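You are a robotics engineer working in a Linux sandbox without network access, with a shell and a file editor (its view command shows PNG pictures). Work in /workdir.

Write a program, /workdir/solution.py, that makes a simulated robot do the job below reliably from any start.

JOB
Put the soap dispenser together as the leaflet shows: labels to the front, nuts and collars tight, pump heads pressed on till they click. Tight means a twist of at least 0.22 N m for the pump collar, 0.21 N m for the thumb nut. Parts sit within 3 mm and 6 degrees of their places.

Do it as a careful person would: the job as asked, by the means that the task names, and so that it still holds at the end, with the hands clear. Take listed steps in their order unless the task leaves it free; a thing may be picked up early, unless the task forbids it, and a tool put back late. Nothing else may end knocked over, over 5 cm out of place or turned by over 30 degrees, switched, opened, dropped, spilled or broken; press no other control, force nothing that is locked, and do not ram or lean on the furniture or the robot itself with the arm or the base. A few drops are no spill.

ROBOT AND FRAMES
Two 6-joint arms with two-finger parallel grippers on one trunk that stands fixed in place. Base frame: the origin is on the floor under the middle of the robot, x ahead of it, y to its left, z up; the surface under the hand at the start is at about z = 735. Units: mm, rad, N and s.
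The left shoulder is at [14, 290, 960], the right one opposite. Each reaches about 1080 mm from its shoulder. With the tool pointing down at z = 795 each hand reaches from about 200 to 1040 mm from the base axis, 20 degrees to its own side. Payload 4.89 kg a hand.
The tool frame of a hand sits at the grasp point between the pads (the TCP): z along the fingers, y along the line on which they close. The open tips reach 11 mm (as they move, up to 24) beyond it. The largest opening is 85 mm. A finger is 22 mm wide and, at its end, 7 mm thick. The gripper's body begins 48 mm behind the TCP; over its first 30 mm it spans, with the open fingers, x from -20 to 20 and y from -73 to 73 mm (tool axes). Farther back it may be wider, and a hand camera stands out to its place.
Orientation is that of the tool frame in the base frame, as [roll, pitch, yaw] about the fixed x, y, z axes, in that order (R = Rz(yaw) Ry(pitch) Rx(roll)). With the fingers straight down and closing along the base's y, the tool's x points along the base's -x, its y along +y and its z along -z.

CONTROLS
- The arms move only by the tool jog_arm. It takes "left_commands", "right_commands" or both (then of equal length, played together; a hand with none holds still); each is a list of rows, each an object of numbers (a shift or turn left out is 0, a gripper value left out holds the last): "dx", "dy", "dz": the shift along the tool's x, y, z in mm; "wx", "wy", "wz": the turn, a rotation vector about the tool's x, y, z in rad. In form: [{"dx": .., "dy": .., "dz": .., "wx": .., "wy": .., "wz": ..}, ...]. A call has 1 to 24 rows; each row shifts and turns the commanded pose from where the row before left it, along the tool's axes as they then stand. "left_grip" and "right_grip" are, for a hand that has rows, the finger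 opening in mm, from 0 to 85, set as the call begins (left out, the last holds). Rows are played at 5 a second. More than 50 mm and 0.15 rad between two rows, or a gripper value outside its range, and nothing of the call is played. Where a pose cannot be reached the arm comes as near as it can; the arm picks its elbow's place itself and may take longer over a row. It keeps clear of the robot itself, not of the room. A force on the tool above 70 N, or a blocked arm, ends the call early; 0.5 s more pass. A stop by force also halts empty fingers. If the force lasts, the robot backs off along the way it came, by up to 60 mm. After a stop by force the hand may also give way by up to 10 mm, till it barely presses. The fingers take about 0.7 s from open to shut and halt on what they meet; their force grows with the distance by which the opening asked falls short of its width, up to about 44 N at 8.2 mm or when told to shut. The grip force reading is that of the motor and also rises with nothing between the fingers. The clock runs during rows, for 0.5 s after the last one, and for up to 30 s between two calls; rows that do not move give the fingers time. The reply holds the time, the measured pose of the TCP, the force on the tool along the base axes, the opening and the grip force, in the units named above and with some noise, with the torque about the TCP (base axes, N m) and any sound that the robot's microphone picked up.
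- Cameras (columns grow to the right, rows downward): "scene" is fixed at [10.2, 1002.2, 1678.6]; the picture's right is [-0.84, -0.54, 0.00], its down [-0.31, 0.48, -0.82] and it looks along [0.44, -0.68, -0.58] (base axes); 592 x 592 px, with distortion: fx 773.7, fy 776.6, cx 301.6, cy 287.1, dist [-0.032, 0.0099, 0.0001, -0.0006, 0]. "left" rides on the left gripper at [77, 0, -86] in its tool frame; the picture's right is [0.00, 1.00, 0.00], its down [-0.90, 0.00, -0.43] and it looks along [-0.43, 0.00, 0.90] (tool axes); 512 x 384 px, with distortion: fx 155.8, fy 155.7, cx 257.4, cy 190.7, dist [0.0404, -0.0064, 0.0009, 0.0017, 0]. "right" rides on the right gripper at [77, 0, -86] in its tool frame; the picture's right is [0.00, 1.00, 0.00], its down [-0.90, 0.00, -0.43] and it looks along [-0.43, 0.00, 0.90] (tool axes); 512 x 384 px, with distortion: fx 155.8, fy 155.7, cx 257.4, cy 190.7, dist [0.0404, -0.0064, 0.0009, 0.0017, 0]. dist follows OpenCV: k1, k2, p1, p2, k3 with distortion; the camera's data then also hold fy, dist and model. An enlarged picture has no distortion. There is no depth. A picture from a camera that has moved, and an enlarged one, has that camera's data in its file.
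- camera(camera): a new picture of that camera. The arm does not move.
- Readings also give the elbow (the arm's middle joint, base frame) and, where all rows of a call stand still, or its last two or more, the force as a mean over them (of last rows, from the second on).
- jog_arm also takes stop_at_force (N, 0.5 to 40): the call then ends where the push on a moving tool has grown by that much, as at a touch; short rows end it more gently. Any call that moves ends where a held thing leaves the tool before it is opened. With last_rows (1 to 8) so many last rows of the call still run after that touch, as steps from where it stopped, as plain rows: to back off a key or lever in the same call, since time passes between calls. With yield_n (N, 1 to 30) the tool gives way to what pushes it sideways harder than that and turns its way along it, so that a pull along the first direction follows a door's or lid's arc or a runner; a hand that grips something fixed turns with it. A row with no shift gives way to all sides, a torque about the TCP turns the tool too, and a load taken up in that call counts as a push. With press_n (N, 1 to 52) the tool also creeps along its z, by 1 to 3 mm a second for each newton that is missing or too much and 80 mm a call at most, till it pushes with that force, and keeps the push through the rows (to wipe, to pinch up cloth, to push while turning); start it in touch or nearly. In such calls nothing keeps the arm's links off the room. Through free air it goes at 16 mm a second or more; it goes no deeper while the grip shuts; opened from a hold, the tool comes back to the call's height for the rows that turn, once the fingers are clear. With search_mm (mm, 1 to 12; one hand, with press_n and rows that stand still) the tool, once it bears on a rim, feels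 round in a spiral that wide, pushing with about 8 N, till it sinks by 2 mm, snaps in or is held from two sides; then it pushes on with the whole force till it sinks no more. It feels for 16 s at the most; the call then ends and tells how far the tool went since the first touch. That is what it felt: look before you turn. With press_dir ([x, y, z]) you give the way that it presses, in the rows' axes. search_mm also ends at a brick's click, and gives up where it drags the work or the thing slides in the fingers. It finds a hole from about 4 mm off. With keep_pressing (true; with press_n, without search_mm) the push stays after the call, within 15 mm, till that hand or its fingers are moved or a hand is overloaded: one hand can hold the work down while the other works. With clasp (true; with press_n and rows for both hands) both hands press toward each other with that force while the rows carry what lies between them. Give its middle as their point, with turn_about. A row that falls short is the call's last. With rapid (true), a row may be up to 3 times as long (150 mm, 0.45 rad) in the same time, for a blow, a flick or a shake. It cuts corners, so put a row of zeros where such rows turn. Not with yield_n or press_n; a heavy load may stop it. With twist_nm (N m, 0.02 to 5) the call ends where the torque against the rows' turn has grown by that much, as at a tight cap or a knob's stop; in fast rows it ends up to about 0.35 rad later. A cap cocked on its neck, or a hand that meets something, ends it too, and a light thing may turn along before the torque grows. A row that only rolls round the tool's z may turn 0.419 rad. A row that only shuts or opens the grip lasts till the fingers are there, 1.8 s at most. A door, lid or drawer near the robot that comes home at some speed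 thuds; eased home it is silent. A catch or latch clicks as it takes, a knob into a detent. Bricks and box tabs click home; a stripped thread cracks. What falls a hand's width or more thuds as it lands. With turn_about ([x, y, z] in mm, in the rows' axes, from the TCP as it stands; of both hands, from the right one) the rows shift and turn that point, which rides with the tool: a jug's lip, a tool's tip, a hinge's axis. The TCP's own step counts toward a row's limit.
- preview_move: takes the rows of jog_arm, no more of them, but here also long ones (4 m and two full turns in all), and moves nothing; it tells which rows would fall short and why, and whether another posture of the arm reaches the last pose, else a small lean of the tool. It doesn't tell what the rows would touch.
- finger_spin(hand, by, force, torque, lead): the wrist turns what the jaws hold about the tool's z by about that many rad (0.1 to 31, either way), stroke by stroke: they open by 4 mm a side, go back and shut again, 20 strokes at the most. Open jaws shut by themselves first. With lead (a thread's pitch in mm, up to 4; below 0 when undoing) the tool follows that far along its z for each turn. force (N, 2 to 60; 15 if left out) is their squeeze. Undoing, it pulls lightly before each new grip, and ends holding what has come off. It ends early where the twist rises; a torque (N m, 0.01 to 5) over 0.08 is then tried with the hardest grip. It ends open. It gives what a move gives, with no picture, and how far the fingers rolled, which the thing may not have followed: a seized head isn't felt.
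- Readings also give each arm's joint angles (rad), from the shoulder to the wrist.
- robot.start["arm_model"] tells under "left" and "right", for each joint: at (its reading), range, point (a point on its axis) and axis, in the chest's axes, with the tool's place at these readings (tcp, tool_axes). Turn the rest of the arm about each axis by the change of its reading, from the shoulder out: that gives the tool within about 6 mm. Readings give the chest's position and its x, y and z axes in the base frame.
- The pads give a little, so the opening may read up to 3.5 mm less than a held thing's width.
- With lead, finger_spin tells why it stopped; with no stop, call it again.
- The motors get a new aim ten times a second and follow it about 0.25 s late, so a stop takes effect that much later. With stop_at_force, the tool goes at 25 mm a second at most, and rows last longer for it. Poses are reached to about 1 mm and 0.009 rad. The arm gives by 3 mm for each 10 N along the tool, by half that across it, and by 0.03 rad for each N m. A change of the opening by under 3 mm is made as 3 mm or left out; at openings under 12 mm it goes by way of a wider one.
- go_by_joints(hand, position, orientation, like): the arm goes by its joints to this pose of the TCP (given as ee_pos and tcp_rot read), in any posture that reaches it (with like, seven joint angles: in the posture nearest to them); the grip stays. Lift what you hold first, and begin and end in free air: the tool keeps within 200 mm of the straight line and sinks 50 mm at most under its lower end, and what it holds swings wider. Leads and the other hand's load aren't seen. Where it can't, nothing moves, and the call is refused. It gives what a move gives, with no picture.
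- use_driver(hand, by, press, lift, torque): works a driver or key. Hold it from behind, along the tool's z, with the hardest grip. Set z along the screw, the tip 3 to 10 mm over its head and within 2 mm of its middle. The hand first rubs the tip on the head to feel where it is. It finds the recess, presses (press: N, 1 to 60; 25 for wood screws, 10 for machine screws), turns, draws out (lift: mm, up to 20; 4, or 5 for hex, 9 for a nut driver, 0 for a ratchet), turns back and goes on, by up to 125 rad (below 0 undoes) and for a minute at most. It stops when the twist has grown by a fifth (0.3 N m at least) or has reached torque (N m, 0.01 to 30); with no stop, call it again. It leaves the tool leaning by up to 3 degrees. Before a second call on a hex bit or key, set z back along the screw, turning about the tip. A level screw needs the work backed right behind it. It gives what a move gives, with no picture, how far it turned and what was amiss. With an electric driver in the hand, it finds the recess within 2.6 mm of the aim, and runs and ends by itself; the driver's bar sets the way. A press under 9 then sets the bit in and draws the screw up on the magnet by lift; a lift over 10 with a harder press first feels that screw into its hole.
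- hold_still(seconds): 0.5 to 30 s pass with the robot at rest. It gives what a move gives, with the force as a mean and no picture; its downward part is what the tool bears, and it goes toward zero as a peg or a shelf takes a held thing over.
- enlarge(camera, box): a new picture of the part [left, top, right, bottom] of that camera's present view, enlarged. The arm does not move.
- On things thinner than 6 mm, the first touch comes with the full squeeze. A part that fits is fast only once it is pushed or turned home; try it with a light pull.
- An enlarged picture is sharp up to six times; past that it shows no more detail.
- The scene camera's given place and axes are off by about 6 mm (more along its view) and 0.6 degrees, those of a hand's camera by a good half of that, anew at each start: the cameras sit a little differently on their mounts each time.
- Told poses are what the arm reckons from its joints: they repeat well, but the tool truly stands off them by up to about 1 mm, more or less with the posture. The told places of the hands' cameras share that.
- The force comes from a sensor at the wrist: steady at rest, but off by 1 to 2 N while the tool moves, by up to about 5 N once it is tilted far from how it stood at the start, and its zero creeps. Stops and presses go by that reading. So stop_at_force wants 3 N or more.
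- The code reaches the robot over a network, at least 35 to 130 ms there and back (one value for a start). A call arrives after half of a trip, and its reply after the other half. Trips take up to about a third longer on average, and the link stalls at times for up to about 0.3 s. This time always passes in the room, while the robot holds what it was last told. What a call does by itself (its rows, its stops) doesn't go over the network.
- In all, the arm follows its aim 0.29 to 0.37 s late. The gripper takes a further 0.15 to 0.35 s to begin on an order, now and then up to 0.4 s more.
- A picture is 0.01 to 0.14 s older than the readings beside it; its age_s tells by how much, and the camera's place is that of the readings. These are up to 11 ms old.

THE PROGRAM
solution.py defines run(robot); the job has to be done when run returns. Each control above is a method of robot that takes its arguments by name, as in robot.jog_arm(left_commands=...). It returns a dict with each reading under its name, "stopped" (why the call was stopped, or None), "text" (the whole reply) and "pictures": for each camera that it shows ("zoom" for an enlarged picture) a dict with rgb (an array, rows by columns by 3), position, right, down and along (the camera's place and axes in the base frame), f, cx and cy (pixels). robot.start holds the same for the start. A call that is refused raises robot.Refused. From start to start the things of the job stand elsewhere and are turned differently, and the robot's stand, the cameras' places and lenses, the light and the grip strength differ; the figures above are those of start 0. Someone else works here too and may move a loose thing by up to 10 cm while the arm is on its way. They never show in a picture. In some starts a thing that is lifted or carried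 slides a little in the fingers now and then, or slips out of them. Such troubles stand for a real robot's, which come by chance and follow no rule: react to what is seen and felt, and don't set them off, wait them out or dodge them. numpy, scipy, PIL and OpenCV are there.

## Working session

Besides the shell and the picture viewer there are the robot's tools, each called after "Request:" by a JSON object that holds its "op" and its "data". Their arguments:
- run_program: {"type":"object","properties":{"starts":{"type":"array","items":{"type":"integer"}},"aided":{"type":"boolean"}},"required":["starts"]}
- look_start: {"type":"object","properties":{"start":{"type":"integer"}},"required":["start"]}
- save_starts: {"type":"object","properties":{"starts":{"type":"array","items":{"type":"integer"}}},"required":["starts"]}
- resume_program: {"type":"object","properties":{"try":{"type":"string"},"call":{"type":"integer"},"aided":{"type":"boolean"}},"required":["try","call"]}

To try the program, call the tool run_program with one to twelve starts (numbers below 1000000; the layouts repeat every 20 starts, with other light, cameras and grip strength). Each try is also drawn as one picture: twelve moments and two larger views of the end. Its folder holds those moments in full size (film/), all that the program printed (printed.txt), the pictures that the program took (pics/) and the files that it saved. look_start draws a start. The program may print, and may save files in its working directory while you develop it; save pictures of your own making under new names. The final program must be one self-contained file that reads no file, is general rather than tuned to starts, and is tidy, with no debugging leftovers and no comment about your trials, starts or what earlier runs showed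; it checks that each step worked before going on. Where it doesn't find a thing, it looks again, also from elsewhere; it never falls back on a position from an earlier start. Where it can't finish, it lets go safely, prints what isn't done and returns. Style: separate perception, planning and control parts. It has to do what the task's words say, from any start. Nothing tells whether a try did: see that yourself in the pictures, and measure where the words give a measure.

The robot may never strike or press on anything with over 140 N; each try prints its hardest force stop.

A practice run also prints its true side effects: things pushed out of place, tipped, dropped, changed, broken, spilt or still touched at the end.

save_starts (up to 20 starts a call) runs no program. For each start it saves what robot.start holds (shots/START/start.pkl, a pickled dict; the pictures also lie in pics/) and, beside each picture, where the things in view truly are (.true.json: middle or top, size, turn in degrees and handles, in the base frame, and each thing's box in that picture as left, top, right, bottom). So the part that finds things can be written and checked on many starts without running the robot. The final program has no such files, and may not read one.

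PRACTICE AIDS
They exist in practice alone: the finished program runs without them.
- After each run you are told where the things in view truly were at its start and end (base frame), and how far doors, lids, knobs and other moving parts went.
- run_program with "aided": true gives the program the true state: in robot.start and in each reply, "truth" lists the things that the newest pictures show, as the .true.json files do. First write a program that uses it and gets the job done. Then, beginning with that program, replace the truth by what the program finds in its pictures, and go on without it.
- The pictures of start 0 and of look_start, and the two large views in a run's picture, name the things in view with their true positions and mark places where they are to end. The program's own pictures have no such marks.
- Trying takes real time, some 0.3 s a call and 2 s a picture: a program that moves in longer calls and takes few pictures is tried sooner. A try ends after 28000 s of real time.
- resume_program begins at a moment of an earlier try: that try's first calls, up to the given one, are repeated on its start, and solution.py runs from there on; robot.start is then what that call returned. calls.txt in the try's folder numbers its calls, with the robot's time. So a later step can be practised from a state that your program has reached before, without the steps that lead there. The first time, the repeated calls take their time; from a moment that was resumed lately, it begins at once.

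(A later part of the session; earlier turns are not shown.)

Request:
{"op": "run_program", "data": {"starts": [200,201,202,203,207,208,209,211,214,218], "aided": true}}

```text
start 200: the program ran to its end; ended at 1202 s after 682 calls; force stops 0; side effects: none; picture: runs/027_start200/film.png
truly, at the start (base frame, mm): dispenser stand middle [658.0, -78.0, 816.0], turned -90.0 degrees; green dispenser bottle middle [712.0, 220.0, 813.0], turned -94.0 degrees; dip pump middle [699.0, -303.0, 828.0], turned -90.0 degrees; green name tag middle [520.0, -453.0, 764.0], turned -90.0 degrees; orange dispenser bottle middle [574.0, 428.0, 762.0], turned 161.0 degrees; dip pump middle [700.0, -378.0, 828.0], turned -90.0 degrees; orange name tag middle [519.0, -303.0, 764.0], turned -90.0 degrees; purple dispenser bottle middle [661.0, 424.0, 762.0], turned 2.0 degrees; dip pump middle [700.0, -453.0, 828.0], turned -90.0 degrees; purple name tag middle [520.0, -378.0, 764.0], turned -90.0 degrees; lock bar middle [518.0, -78.0, 759.0], turned -90.0 degrees; pump collar middle [602.0, 220.0, 757.0], turned -90.0 degrees; pump head middle [599.0, -303.0, 758.0], turned -90.0 degrees; pump collar middle [602.0, 305.0, 757.0], turned -90.0 degrees; pump head middle [599.0, -378.0, 758.0], turned -90.0 degrees; pump collar middle [602.0, 135.0, 757.0], turned -90.0 degrees
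truly, at the end (base frame, mm): dispenser stand middle [659.0, -78.0, 816.0], turned -90.0 degrees; green dispenser bottle middle [664.0, 0.0, 825.0], turned -90.0 degrees; dip pump middle [664.0, 0.0, 851.0], turned -70.0 degrees; green name tag middle [625.0, -1.0, 776.0], turned -90.0 degrees; orange dispenser bottle middle [664.0, -78.0, 825.0], turned -90.0 degrees; dip pump middle [664.0, -78.0, 851.0], turned -60.0 degrees; orange name tag middle [626.0, -78.0, 776.0], turned -90.0 degrees; purple dispenser bottle middle [665.0, -156.0, 825.0], turned -90.0 degrees; dip pump middle [665.0, -155.0, 851.0], turned -64.0 degrees; purple name tag middle [626.0, -156.0, 776.0], turned -90.0 degrees; lock bar middle [664.0, -78.0, 867.0], turned -90.0 degrees; pump collar middle [664.0, -78.0, 888.0], turned -128.0 degrees; pump head middle [648.0, 0.0, 927.0], turned -90.0 degrees; pump collar middle [665.0, -156.0, 888.0], turned -141.0 degrees; pump head middle [649.0, -78.0, 927.0], turned -90.0 degrees; pump collar middle [664.0, 0.0, 888.0], turned -162.0 degrees
.............................................................................................................................................................................................................................................................................................................................................................................................................................................................................................................................................................................................................................................................................................................................................................................................................................................................................................................................................................................................................................................................................................................................................................................................................................................................................................................................................................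......................................................................................................................................................................................................................................................................................................................................................................................................................................................................................................................................................................................................................................................................................................................................................................................................................................................................................................................................................................................................................................................................................................................................................................................................................................

start 201: the program ran to its end; ended at 1265 s after 721 calls; force stops 0; side effects: none; picture: runs/027_start201/film.png
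truly, at the start (base frame, mm): dispenser stand middle [750.0, 28.0, 816.0], turned 92.0 degrees; green dispenser bottle middle [623.0, 511.0, 762.0], turned -63.0 degrees; dip pump middle [840.0, -207.0, 828.0], turned -90.0 degrees; green name tag middle [660.0, -357.0, 764.0], turned -90.0 degrees; orange dispenser bottle middle [861.0, 339.0, 813.0], turned -128.0 degrees; dip pump middle [840.0, -282.0, 828.0], turned -90.0 degrees; orange name tag middle [660.0, -207.0, 764.0], turned -90.0 degrees; purple dispenser bottle middle [515.0, 310.0, 762.0], turned -176.0 degrees; dip pump middle [840.0, -357.0, 828.0], turned -90.0 degrees; purple name tag middle [660.0, -282.0, 764.0], turned -90.0 degrees; lock bar middle [660.0, 18.0, 759.0], turned -90.0 degrees; pump collar middle [745.0, 316.0, 757.0], turned -90.0 degrees; pump head middle [740.0, -207.0, 758.0], turned -90.0 degrees; pump collar middle [745.0, 401.0, 757.0], turned -90.0 degrees; pump head middle [740.0, -282.0, 758.0], turned -90.0 degrees; pump collar middle [745.0, 231.0, 757.0], turned -90.0 degrees
truly, at the end (base frame, mm): dispenser stand middle [750.0, 28.0, 816.0], turned 92.0 degrees; green dispenser bottle middle [747.0, -50.0, 825.0], turned 91.0 degrees; dip pump middle [747.0, -50.0, 851.0], turned -76.0 degrees; green name tag middle [785.0, -49.0, 776.0], turned 91.0 degrees; orange dispenser bottle middle [745.0, 28.0, 825.0], turned 91.0 degrees; dip pump middle [745.0, 29.0, 851.0], turned -59.0 degrees; orange name tag middle [783.0, 29.0, 776.0], turned 92.0 degrees; purple dispenser bottle middle [743.0, 106.0, 825.0], turned 91.0 degrees; dip pump middle [743.0, 106.0, 851.0], turned -100.0 degrees; purple name tag middle [781.0, 107.0, 776.0], turned 91.0 degrees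; lock bar middle [745.0, 28.0, 867.0], turned -88.0 degrees; pump collar middle [747.0, -50.0, 888.0], turned -126.0 degrees; pump head middle [763.0, -50.0, 927.0], turned 91.0 degrees; pump collar middle [743.0, 106.0, 888.0], turned -155.0 degrees; pump head middle [761.0, 31.0, 928.0], turned 99.0 degrees; pump collar middle [745.0, 28.0, 888.0], turned -170.0 degrees
........................................................................................................................................................................................................................................................................................................................................................................................................................................................................................................................................................................................................................................................................................................................................................................................................................................................................................................................................................................................................................................................................................................................................................................................................................................................................................................................................................................................................................................................................................................................................................................................................................................................................................................................................................................................................................................................................................................................................................................................................................................................................................................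...........................................................................................................................................................................................................................................................................................................................................................................................................................................................................................

start 202: the program ran to its end; ended at 1117 s after 658 calls; force stops 0; side effects: none; picture: runs/027_start202/film.png
truly, at the start (base frame, mm): dispenser stand middle [675.0, 19.0, 816.0], turned -85.0 degrees; green dispenser bottle middle [683.0, 319.0, 813.0], turned -85.0 degrees; dip pump middle [736.0, -202.0, 828.0], turned -85.0 degrees; green name tag middle [570.0, -368.0, 764.0], turned -85.0 degrees; orange dispenser bottle middle [656.0, 419.0, 813.0], turned 150.0 degrees; dip pump middle [743.0, -276.0, 828.0], turned -85.0 degrees; orange name tag middle [557.0, -218.0, 764.0], turned -85.0 degrees; purple dispenser bottle middle [503.0, 516.0, 762.0], turned -168.0 degrees; dip pump middle [750.0, -351.0, 828.0], turned -85.0 degrees; purple name tag middle [563.0, -293.0, 764.0], turned -85.0 degrees; lock bar middle [536.0, 6.0, 759.0], turned -85.0 degrees; pump collar middle [593.0, 310.0, 757.0], turned -85.0 degrees; pump head middle [636.0, -211.0, 758.0], turned -85.0 degrees; pump collar middle [585.0, 395.0, 757.0], turned -85.0 degrees; pump head middle [643.0, -286.0, 758.0], turned -85.0 degrees; pump collar middle [618.0, 213.0, 757.0], turned 70.0 degrees
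truly, at the end (base frame, mm): dispenser stand middle [675.0, 19.0, 816.0], turned -85.0 degrees; green dispenser bottle middle [674.0, 97.0, 825.0], turned -85.0 degrees; dip pump middle [673.0, 96.0, 851.0], turned -56.0 degrees; green name tag middle [635.0, 93.0, 776.0], turned -85.0 degrees; orange dispenser bottle middle [680.0, 19.0, 825.0], turned -86.0 degrees; dip pump middle [680.0, 18.0, 851.0], turned -55.0 degrees; orange name tag middle [642.0, 16.0, 776.0], turned -85.0 degrees; purple dispenser bottle middle [688.0, -58.0, 825.0], turned -85.0 degrees; dip pump middle [688.0, -58.0, 851.0], turned -55.0 degrees; purple name tag middle [650.0, -62.0, 776.0], turned -85.0 degrees; lock bar middle [680.0, 19.0, 867.0], turned -84.0 degrees; pump collar middle [680.0, 19.0, 888.0], turned -130.0 degrees; pump head middle [658.0, 95.0, 927.0], turned -85.0 degrees; pump collar middle [688.0, -58.0, 888.0], turned -146.0 degrees; pump head middle [665.0, 17.0, 927.0], turned -86.0 degrees; pump collar middle [674.0, 97.0, 888.0], turned 37.0 degrees
......................................................................................................................................................................................................................................................................................................................................................................................................................................................................................................................................................................................................................................................................................................................................................................................................................................................................................................................................................................................................................................................................................................................................................................................................................................................................................................................................................................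.............................................................................................................................................................................................................................................................................................................................................................................................................................................................................................................................................................................................................................................................................................................................................................................................................................................................................................................................................................................................................................................................................................................................................................................................................................

start 203: the program ran to its end; ended at 1173 s after 673 calls; force stops 0; side effects: none; picture: runs/027_start203/film.png
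truly, at the start (base frame, mm): dispenser stand middle [661.0, -11.0, 816.0], turned -88.0 degrees; green dispenser bottle middle [734.0, 289.0, 813.0], turned 152.0 degrees; dip pump middle [708.0, -235.0, 828.0], turned -88.0 degrees; green name tag middle [532.0, -390.0, 764.0], turned -88.0 degrees; orange dispenser bottle middle [652.0, 493.0, 762.0], turned -70.0 degrees; dip pump middle [710.0, -310.0, 828.0], turned -88.0 degrees; orange name tag middle [528.0, -241.0, 764.0], turned -88.0 degrees; purple dispenser bottle middle [690.0, 202.0, 813.0], turned -88.0 degrees; dip pump middle [712.0, -385.0, 828.0], turned -88.0 degrees; purple name tag middle [530.0, -315.0, 764.0], turned -88.0 degrees; lock bar middle [521.0, -16.0, 759.0], turned -88.0 degrees; pump collar middle [622.0, 265.0, 757.0], turned 88.0 degrees; pump head middle [607.0, -238.0, 758.0], turned -88.0 degrees; pump collar middle [612.0, 384.0, 757.0], turned 126.0 degrees; pump head middle [610.0, -313.0, 758.0], turned -88.0 degrees; pump collar middle [606.0, 185.0, 757.0], turned 33.0 degrees
truly, at the end (base frame, mm): dispenser stand middle [661.0, -11.0, 816.0], turned -88.0 degrees; green dispenser bottle middle [664.0, 67.0, 825.0], turned -89.0 degrees; dip pump middle [665.0, 67.0, 851.0], turned -61.0 degrees; green name tag middle [626.0, 66.0, 776.0], turned -88.0 degrees; orange dispenser bottle middle [667.0, -10.0, 825.0], turned -88.0 degrees; dip pump middle [667.0, -11.0, 851.0], turned -69.0 degrees; orange name tag middle [628.0, -12.0, 776.0], turned -89.0 degrees; purple dispenser bottle middle [669.0, -89.0, 825.0], turned -89.0 degrees; dip pump middle [669.0, -88.0, 851.0], turned -61.0 degrees; purple name tag middle [631.0, -90.0, 776.0], turned -88.0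 degrees; lock bar middle [667.0, -11.0, 867.0], turned -88.0 degrees; pump collar middle [667.0, -10.0, 888.0], turned 52.0 degrees; pump head middle [649.0, 66.0, 928.0], turned -88.0 degrees; pump collar middle [669.0, -89.0, 888.0], turned 61.0 degrees; pump head middle [652.0, -11.0, 927.0], turned -88.0 degrees; pump collar middle [664.0, 67.0, 888.0], turned -34.0 degrees
..................................................................................................................................................................................................................................................................................................................................................................................................................................................................................................................................................................................................................................................................................................................................................................................................................................................................................................................................................................................................................................................................................................................................................................................................................................................................................................................................................................................................................................................................................................................................................................................................................................................................................................................................................................................................................................................................................................................................................................................................................................................................................................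.................................................................................................................................................................................................................................................................................................................................................................................................................................................................................................

start 207: the program ran to its end; ended at 1197 s after 692 calls; force stops 0; side effects: none; picture: runs/027_start207/film.png
truly, at the start (base frame, mm): dispenser stand middle [696.0, -25.0, 816.0], turned -91.0 degrees; green dispenser bottle middle [422.0, 193.0, 762.0], turned 77.0 degrees; dip pump middle [731.0, -251.0, 828.0], turned -91.0 degrees; green name tag middle [549.0, -398.0, 764.0], turned -91.0 degrees; orange dispenser bottle middle [744.0, 321.0, 813.0], turned -55.0 degrees; dip pump middle [730.0, -326.0, 828.0], turned -91.0 degrees; orange name tag middle [551.0, -248.0, 764.0], turned -91.0 degrees; purple dispenser bottle middle [738.0, 228.0, 813.0], turned -6.0 degrees; dip pump middle [729.0, -401.0, 828.0], turned -91.0 degrees; purple name tag middle [550.0, -323.0, 764.0], turned -91.0 degrees; lock bar middle [556.0, -23.0, 759.0], turned -91.0 degrees; pump collar middle [646.0, 274.0, 757.0], turned -91.0 degrees; pump head middle [631.0, -249.0, 758.0], turned -91.0 degrees; pump collar middle [664.0, 334.0, 757.0], turned -111.0 degrees; pump head middle [630.0, -324.0, 758.0], turned -91.0 degrees; pump collar middle [645.0, 189.0, 757.0], turned -91.0 degrees
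truly, at the end (base frame, mm): dispenser stand middle [696.0, -25.0, 816.0], turned -91.0 degrees; green dispenser bottle middle [703.0, 53.0, 825.0], turned -91.0 degrees; dip pump middle [703.0, 53.0, 851.0], turned -63.0 degrees; green name tag middle [664.0, 54.0, 776.0], turned -91.0 degrees; orange dispenser bottle middle [701.0, -25.0, 825.0], turned -91.0 degrees; dip pump middle [701.0, -25.0, 851.0], turned -61.0 degrees; orange name tag middle [662.0, -24.0, 776.0], turned -90.0 degrees; purple dispenser bottle middle [700.0, -103.0, 825.0], turned -91.0 degrees; dip pump middle [700.0, -103.0, 851.0], turned -63.0 degrees; purple name tag middle [661.0, -102.0, 776.0], turned -91.0 degrees; lock bar middle [701.0, -25.0, 867.0], turned -91.0 degrees; pump collar middle [701.0, -25.0, 888.0], turned -160.0 degrees; pump head middle [687.0, 54.0, 927.0], turned -91.0 degrees; pump collar middle [700.0, -103.0, 888.0], turned -163.0 degrees; pump head middle [685.0, -24.0, 929.0], turned -91.0 degrees; pump collar middle [703.0, 53.0, 888.0], turned -129.0 degrees
.........................................................................................................................................................................................................................................................................................................................................................................................................................................................................................................................................................................................................................................................................................................................................................................................................................................................................................................................................................................................................................................................................................................................................................................................................................................................................................................................................................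..........................................................................................................................................................................................................................................................................................................................................................................................................................................................................................................................................................................................................................................................................................................................................................................................................................................................................................................................................................................................................................................................................................................................................................................................................................................

start 208: the program ran to its end; ended at 1278 s after 719 calls; force stops 0; side effects: none; picture: runs/027_start208/film.png
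truly, at the start (base frame, mm): dispenser stand middle [693.0, 59.0, 816.0], turned -91.0 degrees; green dispenser bottle middle [723.0, 282.0, 813.0], turned -153.0 degrees; dip pump middle [727.0, -167.0, 828.0], turned -91.0 degrees; green name tag middle [543.0, -312.0, 764.0], turned -91.0 degrees; orange dispenser bottle middle [862.0, 445.0, 762.0], turned -162.0 degrees; dip pump middle [725.0, -242.0, 828.0], turned -91.0 degrees; orange name tag middle [547.0, -162.0, 764.0], turned -91.0 degrees; purple dispenser bottle middle [429.0, 512.0, 762.0], turned -19.0 degrees; dip pump middle [723.0, -317.0, 828.0], turned -91.0 degrees; purple name tag middle [545.0, -237.0, 764.0], turned -91.0 degrees; lock bar middle [553.0, 63.0, 759.0], turned -91.0 degrees; pump collar middle [631.0, 347.0, 757.0], turned 57.0 degrees; pump head middle [627.0, -164.0, 758.0], turned -91.0 degrees; pump collar middle [629.0, 444.0, 757.0], turned -122.0 degrees; pump head middle [625.0, -239.0, 758.0], turned -91.0 degrees; pump collar middle [643.0, 274.0, 757.0], turned -91.0 degrees
truly, at the end (base frame, mm): dispenser stand middle [692.0, 59.0, 816.0], turned -91.0 degrees; green dispenser bottle middle [700.0, 137.0, 825.0], turned -92.0 degrees; dip pump middle [699.0, 137.0, 851.0], turned -75.0 degrees; green name tag middle [661.0, 138.0, 776.0], turned -90.0 degrees; orange dispenser bottle middle [698.0, 59.0, 825.0], turned -92.0 degrees; dip pump middle [698.0, 59.0, 851.0], turned -63.0 degrees; orange name tag middle [659.0, 60.0, 776.0], turned -90.0 degrees; purple dispenser bottle middle [696.0, -18.0, 825.0], turned -2.0 degrees; dip pump middle [696.0, -18.0, 851.0], turned -74.0 degrees; purple name tag middle [657.0, -18.0, 776.0], turned -91.0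 degrees; lock bar middle [698.0, 59.0, 867.0], turned -92.0 degrees; pump collar middle [696.0, -18.0, 888.0], turned 19.0 degrees; pump head middle [684.0, 138.0, 927.0], turned -91.0 degrees; pump collar middle [700.0, 137.0, 888.0], turned 170.0 degrees; pump head middle [682.0, 59.0, 928.0], turned -91.0 degrees; pump collar middle [698.0, 59.0, 888.0], turned -70.0 degrees
..................................................................................................................................................................................................................................................................................................................................................................................................................................................................................................................................................................................................................................................................................................................................................................................................................................................................................................................................................................................................................................................................................................................................................................................................................................................................................................................................................................................................................................................................................................................................................................................................................................................................................................................................................................................................................................................................................................................................................................................................................................................................................................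.................................................................................................................................................................................................................................................................................................................................................................................................................................................................................................

start 209: the program ran to its end; ended at 1373 s after 835 calls; force stops 0; side effects: none; picture: runs/027_start209/film.png
truly, at the start (base frame, mm): dispenser stand middle [709.0, 49.0, 816.0], turned -87.0 degrees; green dispenser bottle middle [728.0, 348.0, 813.0], turned -87.0 degrees; dip pump middle [760.0, -174.0, 828.0], turned -87.0 degrees; green name tag middle [588.0, -333.0, 764.0], turned -87.0 degrees; orange dispenser bottle middle [820.0, 538.0, 762.0], turned -124.0 degrees; dip pump middle [764.0, -249.0, 828.0], turned -87.0 degrees; orange name tag middle [581.0, -183.0, 764.0], turned -87.0 degrees; purple dispenser bottle middle [732.0, 263.0, 813.0], turned -87.0 degrees; dip pump middle [768.0, -324.0, 828.0], turned -87.0 degrees; purple name tag middle [585.0, -258.0, 764.0], turned -87.0 degrees; lock bar middle [569.0, 41.0, 759.0], turned -87.0 degrees; pump collar middle [638.0, 343.0, 757.0], turned -87.0 degrees; pump head middle [660.0, -179.0, 758.0], turned -87.0 degrees; pump collar middle [647.0, 441.0, 757.0], turned -57.0 degrees; pump head middle [664.0, -254.0, 758.0], turned -87.0 degrees; pump collar middle [643.0, 259.0, 757.0], turned -87.0 degrees
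truly, at the end (base frame, mm): dispenser stand middle [708.0, 49.0, 816.0], turned -87.0 degrees; green dispenser bottle middle [710.0, 127.0, 825.0], turned -87.0 degrees; dip pump middle [710.0, 127.0, 851.0], turned -60.0 degrees; green name tag middle [671.0, 125.0, 776.0], turned -88.0 degrees; orange dispenser bottle middle [713.0, 49.0, 825.0], turned -88.0 degrees; dip pump middle [713.0, 50.0, 851.0], turned -58.0 degrees; orange name tag middle [675.0, 48.0, 776.0], turned -87.0 degrees; purple dispenser bottle middle [717.0, -28.0, 825.0], turned -88.0 degrees; dip pump middle [717.0, -29.0, 851.0], turned -76.0 degrees; purple name tag middle [676.0, -30.0, 776.0], turned -87.0 degrees; lock bar middle [713.0, 50.0, 867.0], turned -88.0 degrees; pump collar middle [713.0, 49.0, 888.0], turned -100.0 degrees; pump head middle [694.0, 126.0, 928.0], turned -86.0 degrees; pump collar middle [717.0, -28.0, 888.0], turned -109.0 degrees; pump head middle [698.0, 49.0, 927.0], turned -88.0 degrees; pump collar middle [710.0, 127.0, 888.0], turned -152.0 degrees
...............................................................................................................................................................................................................................................................................................................................................................................................................................................................................................................................................................................................................................................................................................................................................................................................................................................................................................................................................................................................................................................................................................................................................................................................................................................................................................................................................................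....................................................................................................................................................................................................................................................................................................................................................................................................................................................................................................................................................................................................................................................................................................................................................................................................................................................................................................................................................................................................................................................................................................................................................................................................................................

start 211: the program ran to its end; ended at 1212 s after 702 calls; force stops 0; side effects: none; picture: runs/027_start211/film.png
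truly, at the start (base frame, mm): dispenser stand middle [685.0, 20.0, 816.0], turned -81.0 degrees; green dispenser bottle middle [750.0, 311.0, 813.0], turned -90.0 degrees; dip pump middle [751.0, -212.0, 828.0], turned -90.0 degrees; green name tag middle [570.0, -360.0, 764.0], turned -90.0 degrees; orange dispenser bottle middle [893.0, 351.0, 762.0], turned 67.0 degrees; dip pump middle [750.0, -287.0, 828.0], turned -90.0 degrees; orange name tag middle [571.0, -210.0, 764.0], turned -90.0 degrees; purple dispenser bottle middle [749.0, 226.0, 813.0], turned -90.0 degrees; dip pump middle [750.0, -362.0, 828.0], turned -90.0 degrees; purple name tag middle [570.0, -285.0, 764.0], turned -90.0 degrees; lock bar middle [572.0, 15.0, 759.0], turned -90.0 degrees; pump collar middle [660.0, 312.0, 757.0], turned -90.0 degrees; pump head middle [650.0, -211.0, 758.0], turned -90.0 degrees; pump collar middle [660.0, 397.0, 757.0], turned -90.0 degrees; pump head middle [659.0, -279.0, 758.0], turned 157.0 degrees; pump collar middle [659.0, 227.0, 757.0], turned -90.0 degrees
truly, at the end (base frame, mm): dispenser stand middle [685.0, 20.0, 816.0], turned -81.0 degrees; green dispenser bottle middle [679.0, 98.0, 825.0], turned -81.0 degrees; dip pump middle [678.0, 98.0, 851.0], turned -68.0 degrees; green name tag middle [640.0, 92.0, 776.0], turned -81.0 degrees; orange dispenser bottle middle [691.0, 21.0, 825.0], turned -82.0 degrees; dip pump middle [691.0, 21.0, 851.0], turned -89.0 degrees; orange name tag middle [652.0, 15.0, 776.0], turned -80.0 degrees; purple dispenser bottle middle [703.0, -56.0, 825.0], turned -81.0 degrees; dip pump middle [702.0, -56.0, 851.0], turned -67.0 degrees; purple name tag middle [665.0, -62.0, 776.0], turned -81.0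 degrees; lock bar middle [690.0, 20.0, 867.0], turned -81.0 degrees; pump collar middle [679.0, 98.0, 888.0], turned -134.0 degrees; pump head middle [663.0, 96.0, 928.0], turned -80.0 degrees; pump collar middle [703.0, -56.0, 888.0], turned -150.0 degrees; pump head middle [676.0, 18.0, 927.0], turned -81.0 degrees; pump collar middle [691.0, 21.0, 888.0], turned -134.0 degrees
................................................................................................................................................................................................................................................................................................................................................................................................................................................................................................................................................................................................................................................................................................................................................................................................................................................................................................................................................................................................................................................................................................................................................................................................................................................................................................................................................................................................................................................................................................................................................................................................................................................................................................................................................................................................................................................................................................................................................................................................................................................................................................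...................................................................................................................................................................................................................................................................................................................................................................................................................................................................................................

start 214: the program ran to its end; ended at 1156 s after 667 calls; force stops 0; side effects: none; picture: runs/027_start214/film.png
truly, at the start (base frame, mm): dispenser stand middle [792.0, 137.0, 816.0], turned -88.0 degrees; green dispenser bottle middle [597.0, 533.0, 813.0], turned -95.0 degrees; dip pump middle [838.0, -87.0, 828.0], turned -88.0 degrees; green name tag middle [663.0, -242.0, 764.0], turned -88.0 degrees; orange dispenser bottle middle [843.0, 530.0, 813.0], turned 25.0 degrees; dip pump middle [841.0, -162.0, 828.0], turned -88.0 degrees; orange name tag middle [659.0, -92.0, 764.0], turned -88.0 degrees; purple dispenser bottle middle [820.0, 351.0, 813.0], turned -88.0 degrees; dip pump middle [843.0, -237.0, 828.0], turned -88.0 degrees; purple name tag middle [661.0, -167.0, 764.0], turned -88.0 degrees; lock bar middle [652.0, 133.0, 759.0], turned -88.0 degrees; pump collar middle [728.0, 433.0, 757.0], turned -88.0 degrees; pump head middle [738.0, -90.0, 758.0], turned -88.0 degrees; pump collar middle [725.0, 518.0, 757.0], turned -88.0 degrees; pump head middle [740.0, -165.0, 758.0], turned -88.0 degrees; pump collar middle [739.0, 355.0, 757.0], turned -35.0 degrees
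truly, at the end (base frame, mm): dispenser stand middle [792.0, 137.0, 816.0], turned -88.0 degrees; green dispenser bottle middle [794.0, 215.0, 825.0], turned -89.0 degrees; dip pump middle [794.0, 215.0, 851.0], turned -63.0 degrees; green name tag middle [756.0, 213.0, 776.0], turned -89.0 degrees; orange dispenser bottle middle [797.0, 136.0, 825.0], turned -88.0 degrees; dip pump middle [797.0, 136.0, 851.0], turned -58.0 degrees; orange name tag middle [759.0, 136.0, 776.0], turned -88.0 degrees; purple dispenser bottle middle [800.0, 59.0, 825.0], turned -88.0 degrees; dip pump middle [800.0, 59.0, 851.0], turned -57.0 degrees; purple name tag middle [761.0, 58.0, 776.0], turned -88.0 degrees; lock bar middle [797.0, 137.0, 867.0], turned -88.0 degrees; pump collar middle [797.0, 136.0, 888.0], turned -122.0 degrees; pump head middle [779.0, 215.0, 928.0], turned -88.0 degrees; pump collar middle [800.0, 59.0, 888.0], turned -152.0 degrees; pump head middle [781.0, 135.0, 927.0], turned -87.0 degrees; pump collar middle [794.0, 215.0, 888.0], turned -81.0 degrees
.............................................................................................................................................................................................................................................................................................................................................................................................................................................................................................................................................................................................................................................................................................................................................................................................................................................................................................................................................................................................................................................................................................................................................................................................................................................................................................................................................................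......................................................................................................................................................................................................................................................................................................................................................................................................................................................................................................................................................................................................................................................................................................................................................................................................................................................................................................................................................................................................................................................................................................................................................................................................................................

start 218: the program ran to its end; ended at 1100 s after 630 calls; force stops 0; side effects: none; picture: runs/027_start218/film.png
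truly, at the start (base frame, mm): dispenser stand middle [724.0, -81.0, 816.0], turned -92.0 degrees; green dispenser bottle middle [548.0, 445.0, 762.0], turned -102.0 degrees; dip pump middle [758.0, -307.0, 828.0], turned -92.0 degrees; green name tag middle [574.0, -452.0, 764.0], turned -92.0 degrees; orange dispenser bottle middle [799.0, 237.0, 813.0], turned -95.0 degrees; dip pump middle [756.0, -382.0, 828.0], turned -92.0 degrees; orange name tag middle [578.0, -302.0, 764.0], turned -92.0 degrees; purple dispenser bottle middle [746.0, 317.0, 813.0], turned -98.0 degrees; dip pump middle [754.0, -457.0, 828.0], turned -92.0 degrees; purple name tag middle [576.0, -377.0, 764.0], turned -92.0 degrees; lock bar middle [584.0, -77.0, 759.0], turned -92.0 degrees; pump collar middle [677.0, 219.0, 757.0], turned -92.0 degrees; pump head middle [674.0, -327.0, 758.0], turned 67.0 degrees; pump collar middle [670.0, 290.0, 757.0], turned 15.0 degrees; pump head middle [655.0, -379.0, 758.0], turned -92.0 degrees; pump collar middle [684.0, 123.0, 757.0], turned 130.0 degrees
truly, at the end (base frame, mm): dispenser stand middle [724.0, -80.0, 816.0], turned -91.0 degrees; green dispenser bottle middle [731.0, -2.0, 825.0], turned -92.0 degrees; dip pump middle [731.0, -2.0, 851.0], turned -60.0 degrees; green name tag middle [692.0, -1.0, 776.0], turned -92.0 degrees; orange dispenser bottle middle [729.0, -80.0, 825.0], turned -92.0 degrees; dip pump middle [728.0, -80.0, 851.0], turned -79.0 degrees; orange name tag middle [691.0, -80.0, 776.0], turned -91.0 degrees; purple dispenser bottle middle [726.0, -158.0, 825.0], turned -93.0 degrees; dip pump middle [726.0, -158.0, 851.0], turned -80.0 degrees; purple name tag middle [689.0, -157.0, 776.0], turned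 -91.0 degrees; lock bar middle [728.0, -80.0, 867.0], turned -91.0 degrees; pump collar middle [729.0, -80.0, 888.0], turned -130.0 degrees; pump head middle [711.0, -158.0, 927.0], turned -92.0 degrees; pump collar middle [726.0, -158.0, 888.0], turned -39.0 degrees; pump head middle [715.0, -1.0, 927.0], turned -91.0 degrees; pump collar middle [731.0, -2.0, 888.0], turned 76.0 degrees
........................................................................................................................................................................................................................................................................................................................................................................................................................................................................................................................................................................................................................................................................................................................................................................................................................................................................................................................................................................................................................................................................................................................................................................................................................................................................................................................................................................................................................................................................................................................................................................................................................................................................................................................................................................................................................................................................................................................................................................................................................................................................................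...........................................................................................................................................................................................................................................................................................................................................................................................................................................................................................................
```

```bash
cd /workdir && python3 dev/brief.py 027 900; wc -l src/*
```

```text
== 027_start200 pM.. p set p M p set pM.. p M
== 027_start201 pM.. p set pM.. p set p set pM.. p M
== 027_start202 pM.. p set pM.. p M
== 027_start203 pM.. p set pM.. p M
== 027_start207 [.70 t90 e1] [.88 t0 e1] pM.. p set p set pM.. p M
== 027_start208 pM.. p set p set p M p set p set pM.. p <col isn't where it should @496> S [.70 t0 e1] pM.. p M
== 027_start209 [.52 t2 e2] pM.. p set S [.84 t90 e1] p M <bot doesn't go in@278> set p set pM.. p M
== 027_start211 pM.. p set p set pM.. p M
== 027_start214 pM.. p M
== 027_start218 pM.. p set pM.. p M
   282 src/10_geometry.py
   237 src/20_kit.py
   363 src/30_vision.py
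   225 src/40_world.py
   325 src/50_planning.py
   128 src/60_arm.py
   167 src/70_scout.py
   355 src/80_job.py
  2082 total
```

```bash
cd /workdir && cat src/80_job.py
```

```text
# =============================================================================
# Control: handling the parts
# =============================================================================

SQUEEZE = 10  # asking for that much less than a part's width gives the full grip
STROKE = 2.8  # the wrist rolls that far to either side when it screws
NUDGES = [np.zeros(3)] * 2 + [radius * np.array([np.cos(angle), np.sin(angle), 0])
                              for radius, step in ((0.9, 1.0), (1.8, 0.6)) for angle in spaced(2 * np.pi, step)]


class Fitter:
    """Picks, places and fastens single parts."""

    def __init__(self, scout):
        self.scout, self.world, self.planner = scout, scout.world, scout.planner
        self.arm = scout.arms["left"]  # the one that worked last

    def bring(self, parts, seat):
        """Takes the handiest of the parts to the seat or, if no single grasp does, to a resting place on the way."""
        ready = [part for part in parts if mountable(part.kind, part.pose)]
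        for part in ready:
            self.scout.find_front(part)
            if self.world.rests_on(part, seat):
                return
        seats = equivalents(seat.kind, raised(self.world.seat_pose(seat), seat.kind.fall))
        if plans := {part: plan for part in ready if (plan := self.planner.transfer(part, part.pose, seats))}:
            part = min(plans, key=lambda part: plans[part].cost + gap(part.pose, seats[0])[0] / 200)
            self.pick(part, plans[part])
            self.mount(seat, plans[part].goal)
            return
        for part in parts:
            if plan := self.planner.relay(part, seats):
                self.pick(part, plan)
                self.set_down(plan.goal)
                return
        self.shove(parts[0])

    def shove(self, part):
        """Gently pushes a part out of a place where the fingers have no room round it."""
        if not (plan := self.planner.shove(part)):
            raise lost(part, "lies where the hand has no room")
        side, start, end = plan
        arm = self.arm = self.scout.arms[side]
        self.scout.travel(arm, start @ shift(-HOVER * Z), 0)
        trim = arm.settle(start @ shift(-(HOVER - 10) * Z))
        arm.feel(trim @ start, 6, 5)
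        arm.feel(trim @ end, 6, 3)
        part.lose(part.body.middle)
        arm.move(arm.aim @ shift(-HOVER * Z), 15)

    def look_at(self, part, reach=None):
        """Updates a part's pose from where the hand is, and looks again if it has moved."""
        for _ in range(4):
            before = part.body.middle
            if not self.world.follow(part, [self.arm.look(before, 1.3 * part.kind.shape.radius)], reach):
                raise lost(part, "isn't where it should be")
            if length(part.body.middle - before) < 2:
                return

    def pick(self, part, plan):
        arm = self.arm = self.scout.arms[plan.side]
        grasp, planned = plan.grasp, part.pose @ plan.grasp.tool
        self.scout.travel(arm, planned @ shift(-HOVER * Z), grasp.opening)
        self.look_at(part)
        tool = part.pose @ grasp.tool
        distance, angle = gap(planned, tool)
        if distance > 5 or angle > 0.15:
            raise Setback(f"the {part} has moved")
        self.close_in(tool, grasp, part)
        missed = origin(inverse(arm.pose) @ tool) * (1, 0, 1)
        arm.part, arm.grasp, arm.hold = part, grasp, shift(missed + grasp.aside * Y) @ inverse(grasp.tool)
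        part.misses.clear()
        arm.move(raised(arm.aim, part.kind.entry + 15), 15)

    def close_in(self, tool, grasp, part):
        """Goes from the hover to the part and grips it."""
        arm = self.arm
        trim = arm.settle(tool @ shift(-(HOVER - 10) * Z))
        if not arm.feel(trim @ tool, 8, 5) or gap(arm.pose, tool)[0] < 2:
            arm.grip(grasp.width - SQUEEZE)
            if -4.5 < arm.opening - grasp.width < 5:
                return
            arm.grip(grasp.opening)
        part.misses.append(tool)
        arm.move(tool @ shift(-HOVER * Z))
        raise Setback(f"the fingers didn't get hold of the {part}")

    def check_hold(self):
        """Looks whether the part has slid down between the pads, at any time since it was lifted."""
        arm, load = self.arm, self.arm.load
        then, now = (-tool[2, :3] * (1, 0, 1) for tool in (arm.part.pose @ inverse(arm.hold), arm.pose))
        ways = unit(np.linspace(now, then, 1 + int(angle_between(then, now) / 0.2))) @ arm.pose[:3, :3].T
        view = arm.look(load.middle, load.shape.radius + 8)
        match = find_in_hand(view, load, ways)
        if match.score > max(arm.part.kind.clear, score([view], load, (), 0.1) + 0.12):
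            if gap(match.pose, load.pose)[0] > 1.8:
                arm.hold = inverse(arm.pose) @ match.pose

    def mount(self, seat, goal):
        """Puts the held part onto its seat and lets go of it."""
        arm, part, kind = self.arm, self.arm.part, seat.kind
        goal = self.line_up(seat, goal)
        if not self.insert(goal @ inverse(arm.hold)):
            goal = self.line_up(seat, goal)
            if not self.insert(goal @ inverse(arm.hold)):
                raise Setback(f"the {part} doesn't go in")
        if kind.push_on:
            arm.push(kind.push_on, arm.pose[2, 3] - kind.entry)
            part.clicked = arm.clicked
        self.release(raised(goal, (0 if part.clicked else kind.proud) - kind.fall))
        if not self.world.rests_on(part, seat):
            raise lost(part, "doesn't sit right")

    def line_up(self, seat, goal):
        """Hovers over the seat till what it sees of the part and the seat agrees with that; returns the goal."""
        arm, world, kind = self.arm, self.world, seat.kind
        for _ in range(5):
            hover = raised(goal, kind.entry + HOVER) @ inverse(arm.hold)
            self.scout.travel(arm, shift(-kind.peek * X) @ hover)
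            self.check_hold()
            view = self.scout.find_stand(arm, origin(goal) + kind.entry * Z)
            if view and world.base_of(seat):
                world.follow(world.base_of(seat), [view], 2)
            goal = raised(aligned(kind, world.seat_pose(seat), goal), kind.fall)
            distance, angle = gap(hover, raised(goal, kind.entry + HOVER) @ inverse(arm.hold))
            if view and distance < 6 and angle < 0.1:
                return goal
        raise Setback("the stand doesn't stay where it is")

    def insert(self, seated):
        """Lowers the held part, trying a little to the sides if it catches; tells whether it went in."""
        arm, kind = self.arm, self.arm.part.kind
        arm.move(raised(seated, kind.entry + HOVER))
        height = kind.entry + 4
        trim = arm.settle(raised(seated, height))
        for index, nudge in enumerate(NUDGES):
            aim = shift(nudge) @ trim @ seated
            if index:
                arm.play([raised(arm.aim, height + 2 - (arm.aim - seated)[2, 3]), raised(aim, height + 2)])
            arm.feel(raised(aim, kind.proud - kind.push / 3), kind.push + (3 if index else 0))
            height = arm.pose[2, 3] - seated[2, 3]
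            if height < min(kind.proud + 6, (kind.proud + kind.entry) / 2) or arm.clicked:
                return True
        arm.move(raised(seated, kind.entry + HOVER), 15)
        return False

    def set_down(self, goal):
        arm, kind = self.arm, self.arm.part.kind
        self.scout.travel(arm, raised(goal, kind.entry + 25) @ inverse(arm.hold))
        self.check_hold()
        tool = goal @ inverse(arm.hold)
        arm.move(raised(tool, kind.entry + 25))
        trim = arm.settle(raised(tool, kind.entry + 3))
        arm.feel(trim @ raised(tool, -4), 4)
        self.release(goal)

    def release(self, expected):
        """Lets go, backs away and looks where the part has come to rest."""
        arm = self.arm
        part, arm.part = arm.part, None
        part.pose = expected
        arm.play([raised(arm.aim, arm.pose[2, 3] - arm.aim[2, 3])])
        arm.grip(arm.grasp.width + SLACK)
        arm.move(arm.aim @ shift(-HOVER * Z), 20)
        self.look_at(part, 8)

    def free_hand(self):
        """Sets down what the hand still holds."""
        if self.arm.part:
            self.set_down(self.planner.refuge(self.arm.side, self.arm.part, self.arm.grasp, self.arm.hold))

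    def fasten(self, part):
        if part.kind.pitch:
            self.screw(part)
        elif part.kind.push_on and not part.clicked:
            self.press(part)

    def screw(self, part):
        """Turns a nut or collar down its thread, stroke by stroke, till it is tight."""
        kind, grasp = part.kind, part.kind.grasps[0]
        arm = self.arm = self.scout.arms[self.planner.over(origin(part.pose @ grasp.tool), self.arm.side)]

        def wound_back():
            return arm.chain.rolled(placed(DOWN, origin(part.pose @ grasp.tool)), STROKE * arm.chain.mirror)

        self.scout.travel(arm, raised(wound_back(), HOVER), grasp.opening)
        self.confirm(part)
        self.close_in(wound_back(), grasp, part)
        try:
            tight = self.wind_down(part, grasp)
        finally:
            arm.grip(grasp.opening)
        arm.move(raised(arm.aim, HOVER))
        height = self.world.off_seat(part, part.seat)[1]
        if not tight or height > 2.5:
            raise lost(part, "isn't screwed home")
        part.pose = raised(part.pose, -height)
        self.confirm(part)

    def wind_down(self, part, grasp):
        """Makes strokes, following the thread down; tells whether the part got tight."""
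        arm, kind = self.arm, part.kind
        for _ in range(int(1.2 * kind.proud / kind.pitch) + 4):
            start, height = arm.aim, self.world.off_seat(part, part.seat)[1]
            tight = self.stroke(kind, height / kind.lead)
            angle = 2 * STROKE - self.turn_left
            advance = min(angle * kind.lead, height)
            part.pose = raised(part.pose, -advance)
            if tight:
                return True
            arm.grip(grasp.opening)
            arm.twist(-angle, 0.4, 0, 0.5)
            arm.move(raised(start, -advance))
            arm.grip(grasp.width - SQUEEZE)
        return False

    @property
    def turn_left(self):
        return STROKE + self.arm.chain.mirror * self.arm.chain.roll(self.arm.aim)

    def stroke(self, kind, thread_left):
        """Turns as far as the wrist goes, slowly near the thread's end; tells whether the part got tight."""
        arm, slow_from = self.arm, max(self.turn_left - thread_left + 1.2, 0)
        while self.turn_left > 0.05:
            if self.turn_left - slow_from > 0.3:
                free = arm.twist(self.turn_left - slow_from, 0.4, kind.lead, kind.torque)
            else:
                free = arm.twist(min(self.turn_left, 1.2), 0.05, kind.lead, kind.torque)
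            if (not free or arm.torque > kind.torque / 2) and self.tighten(kind):
                return True
        return False

    def tighten(self, kind):
        """Turns on in small steps while the part resists; tells whether it took the twist that makes it tight."""
        arm, torques = self.arm, []
        while len(torques) < (24 if max(torques, default=0) > kind.torque / 2 else 5) and self.turn_left > -0.1:
            arm.twist(0.02, 0.02, kind.lead, 1)
            torques.append(arm.torque)
            if len(torques) > 1 and min(torques[-2:]) > 1.4 * kind.torque:
                return True
        return len(torques) == 24 and sorted(torques)[-4] > 1.15 * kind.torque

    def confirm(self, part):
        """Makes sure that a mounted part is on its seat, right under the hand."""
        before = part.pose
        view = self.scout.find_stand(self.arm, part.body.middle)
        if not view or gap(before, part.pose)[0] > 4:
            raise Setback("the stand has moved")
        if not self.world.follow(part, [view], 4) or not self.world.rests_on(part, part.seat):
            raise lost(part, "isn't on its seat")

    def press(self, part):
        """Presses a pump head down with the shut fingers till it clicks."""
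        top = (0, 0, part.kind.shape.points[:, 2].max() + fingertip(0))
        arm = self.arm = self.scout.arms[self.planner.over(apply(part.pose, top), self.arm.side)]
        upright = arm.chain.rolled(placed(DOWN, apply(part.pose, top)), arm.chain.roll(arm.aim))
        self.scout.travel(arm, raised(upright, HOVER), 50)
        self.confirm(part)
        arm.grip(0)
        tool = placed(upright, apply(part.pose, top))
        trim = arm.settle(raised(tool, 10))
        height = self.world.off_seat(part, part.seat)[1]
        floor = tool[2, 3] - height
        arm.feel(trim @ raised(tool, -8), 10, 2)
        for force in (30, 60):
            arm.push(force, floor - 3)
            if home := arm.clicked or arm.force > 25 and abs(arm.pose[2, 3] - floor) < 1:
                break
        arm.move(raised(tool, 8), 6)
        arm.move(raised(tool, HOVER), opening=50)
        if not home:
            raise lost(part, "doesn't click")
        part.pose, part.clicked = raised(part.pose, -height), True
        self.confirm(part)


# =============================================================================
# Control: the job
# =============================================================================

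PATIENCE = 20  # setbacks that one step of the leaflet may have


class Assembler:
    def __init__(self, robot):
        self.scout = Scout(robot)
        self.world, self.fitter = self.scout.world, Fitter(self.scout)
        self.done = set()

    def assemble(self):
        self.persist(self.scout.survey)
        for step in LEAFLET:
            self.persist(self.fill_all, deque(seat for seat in step if seat not in self.done))

    def persist(self, action, *arguments):
        """Tries something till it works, each time beginning with an empty hand."""
        for _ in range(PATIENCE):
            try:
                self.fitter.free_hand()
                return action(*arguments)
            except Setback as setback:
                print(f"Trying again: {setback}.")
        raise GiveUp("a step keeps going wrong")

    def fill_all(self, waiting):
        """Fills the seats of one step; a seat that gives trouble goes to the end of the queue."""
        while waiting:
            waiting.rotate(-1)
            self.fill(waiting[-1])
            self.done.add(waiting.pop())

    def fill(self, seat):
        for _ in range(6):
            for part in self.world.missing:
                if part.kind is seat.kind:
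                    self.scout.search(part)
            parts = [part for part in self.world.parts_for(seat) if part.pose is not None]
            if not parts:
                raise GiveUp(f"a {seat.kind.name} is nowhere to be seen")
            parts.sort(key=lambda part: gap(part.pose, self.world.seat_pose(seat))[0])
            if parts[0].seat or self.world.rests_on(parts[0], seat):
                parts[0].seat = seat
                return self.fitter.fasten(parts[0])
            self.fitter.bring(parts, seat)
        raise Setback(f"the {seat.kind.name} can't be turned the right way")

    def withdraw(self):
        """Lets go of what is still held, at need right where it is, and takes the hands away."""
        with suppress(Setback, GiveUp):
            self.fitter.free_hand()
        arm = self.fitter.arm
        with suppress(Setback):
            if arm.part:
                arm.feel(raised(arm.aim, TABLE - arm.aim[2, 3]), 4, 5)
                self.fitter.release(arm.load.pose)
        for arm in (arm, *self.scout.arms.values()):
            with suppress(Setback):
                self.scout.travel(arm, arm.chain.home)

    def report(self):
        for seat in SEATS:
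            if seat not in self.done:
                column = ("left", "middle", "right")[int(np.sign(seat.place[0])) + 1]
                print(f"Not done: the {column} {seat.kind.name}.")


def run(robot):
    assembler = Assembler(robot)
    try:
        assembler.assemble()
    except GiveUp as reason:
        print(f"Giving up: {reason}.")
    finally:
        assembler.withdraw()
        assembler.report()
```

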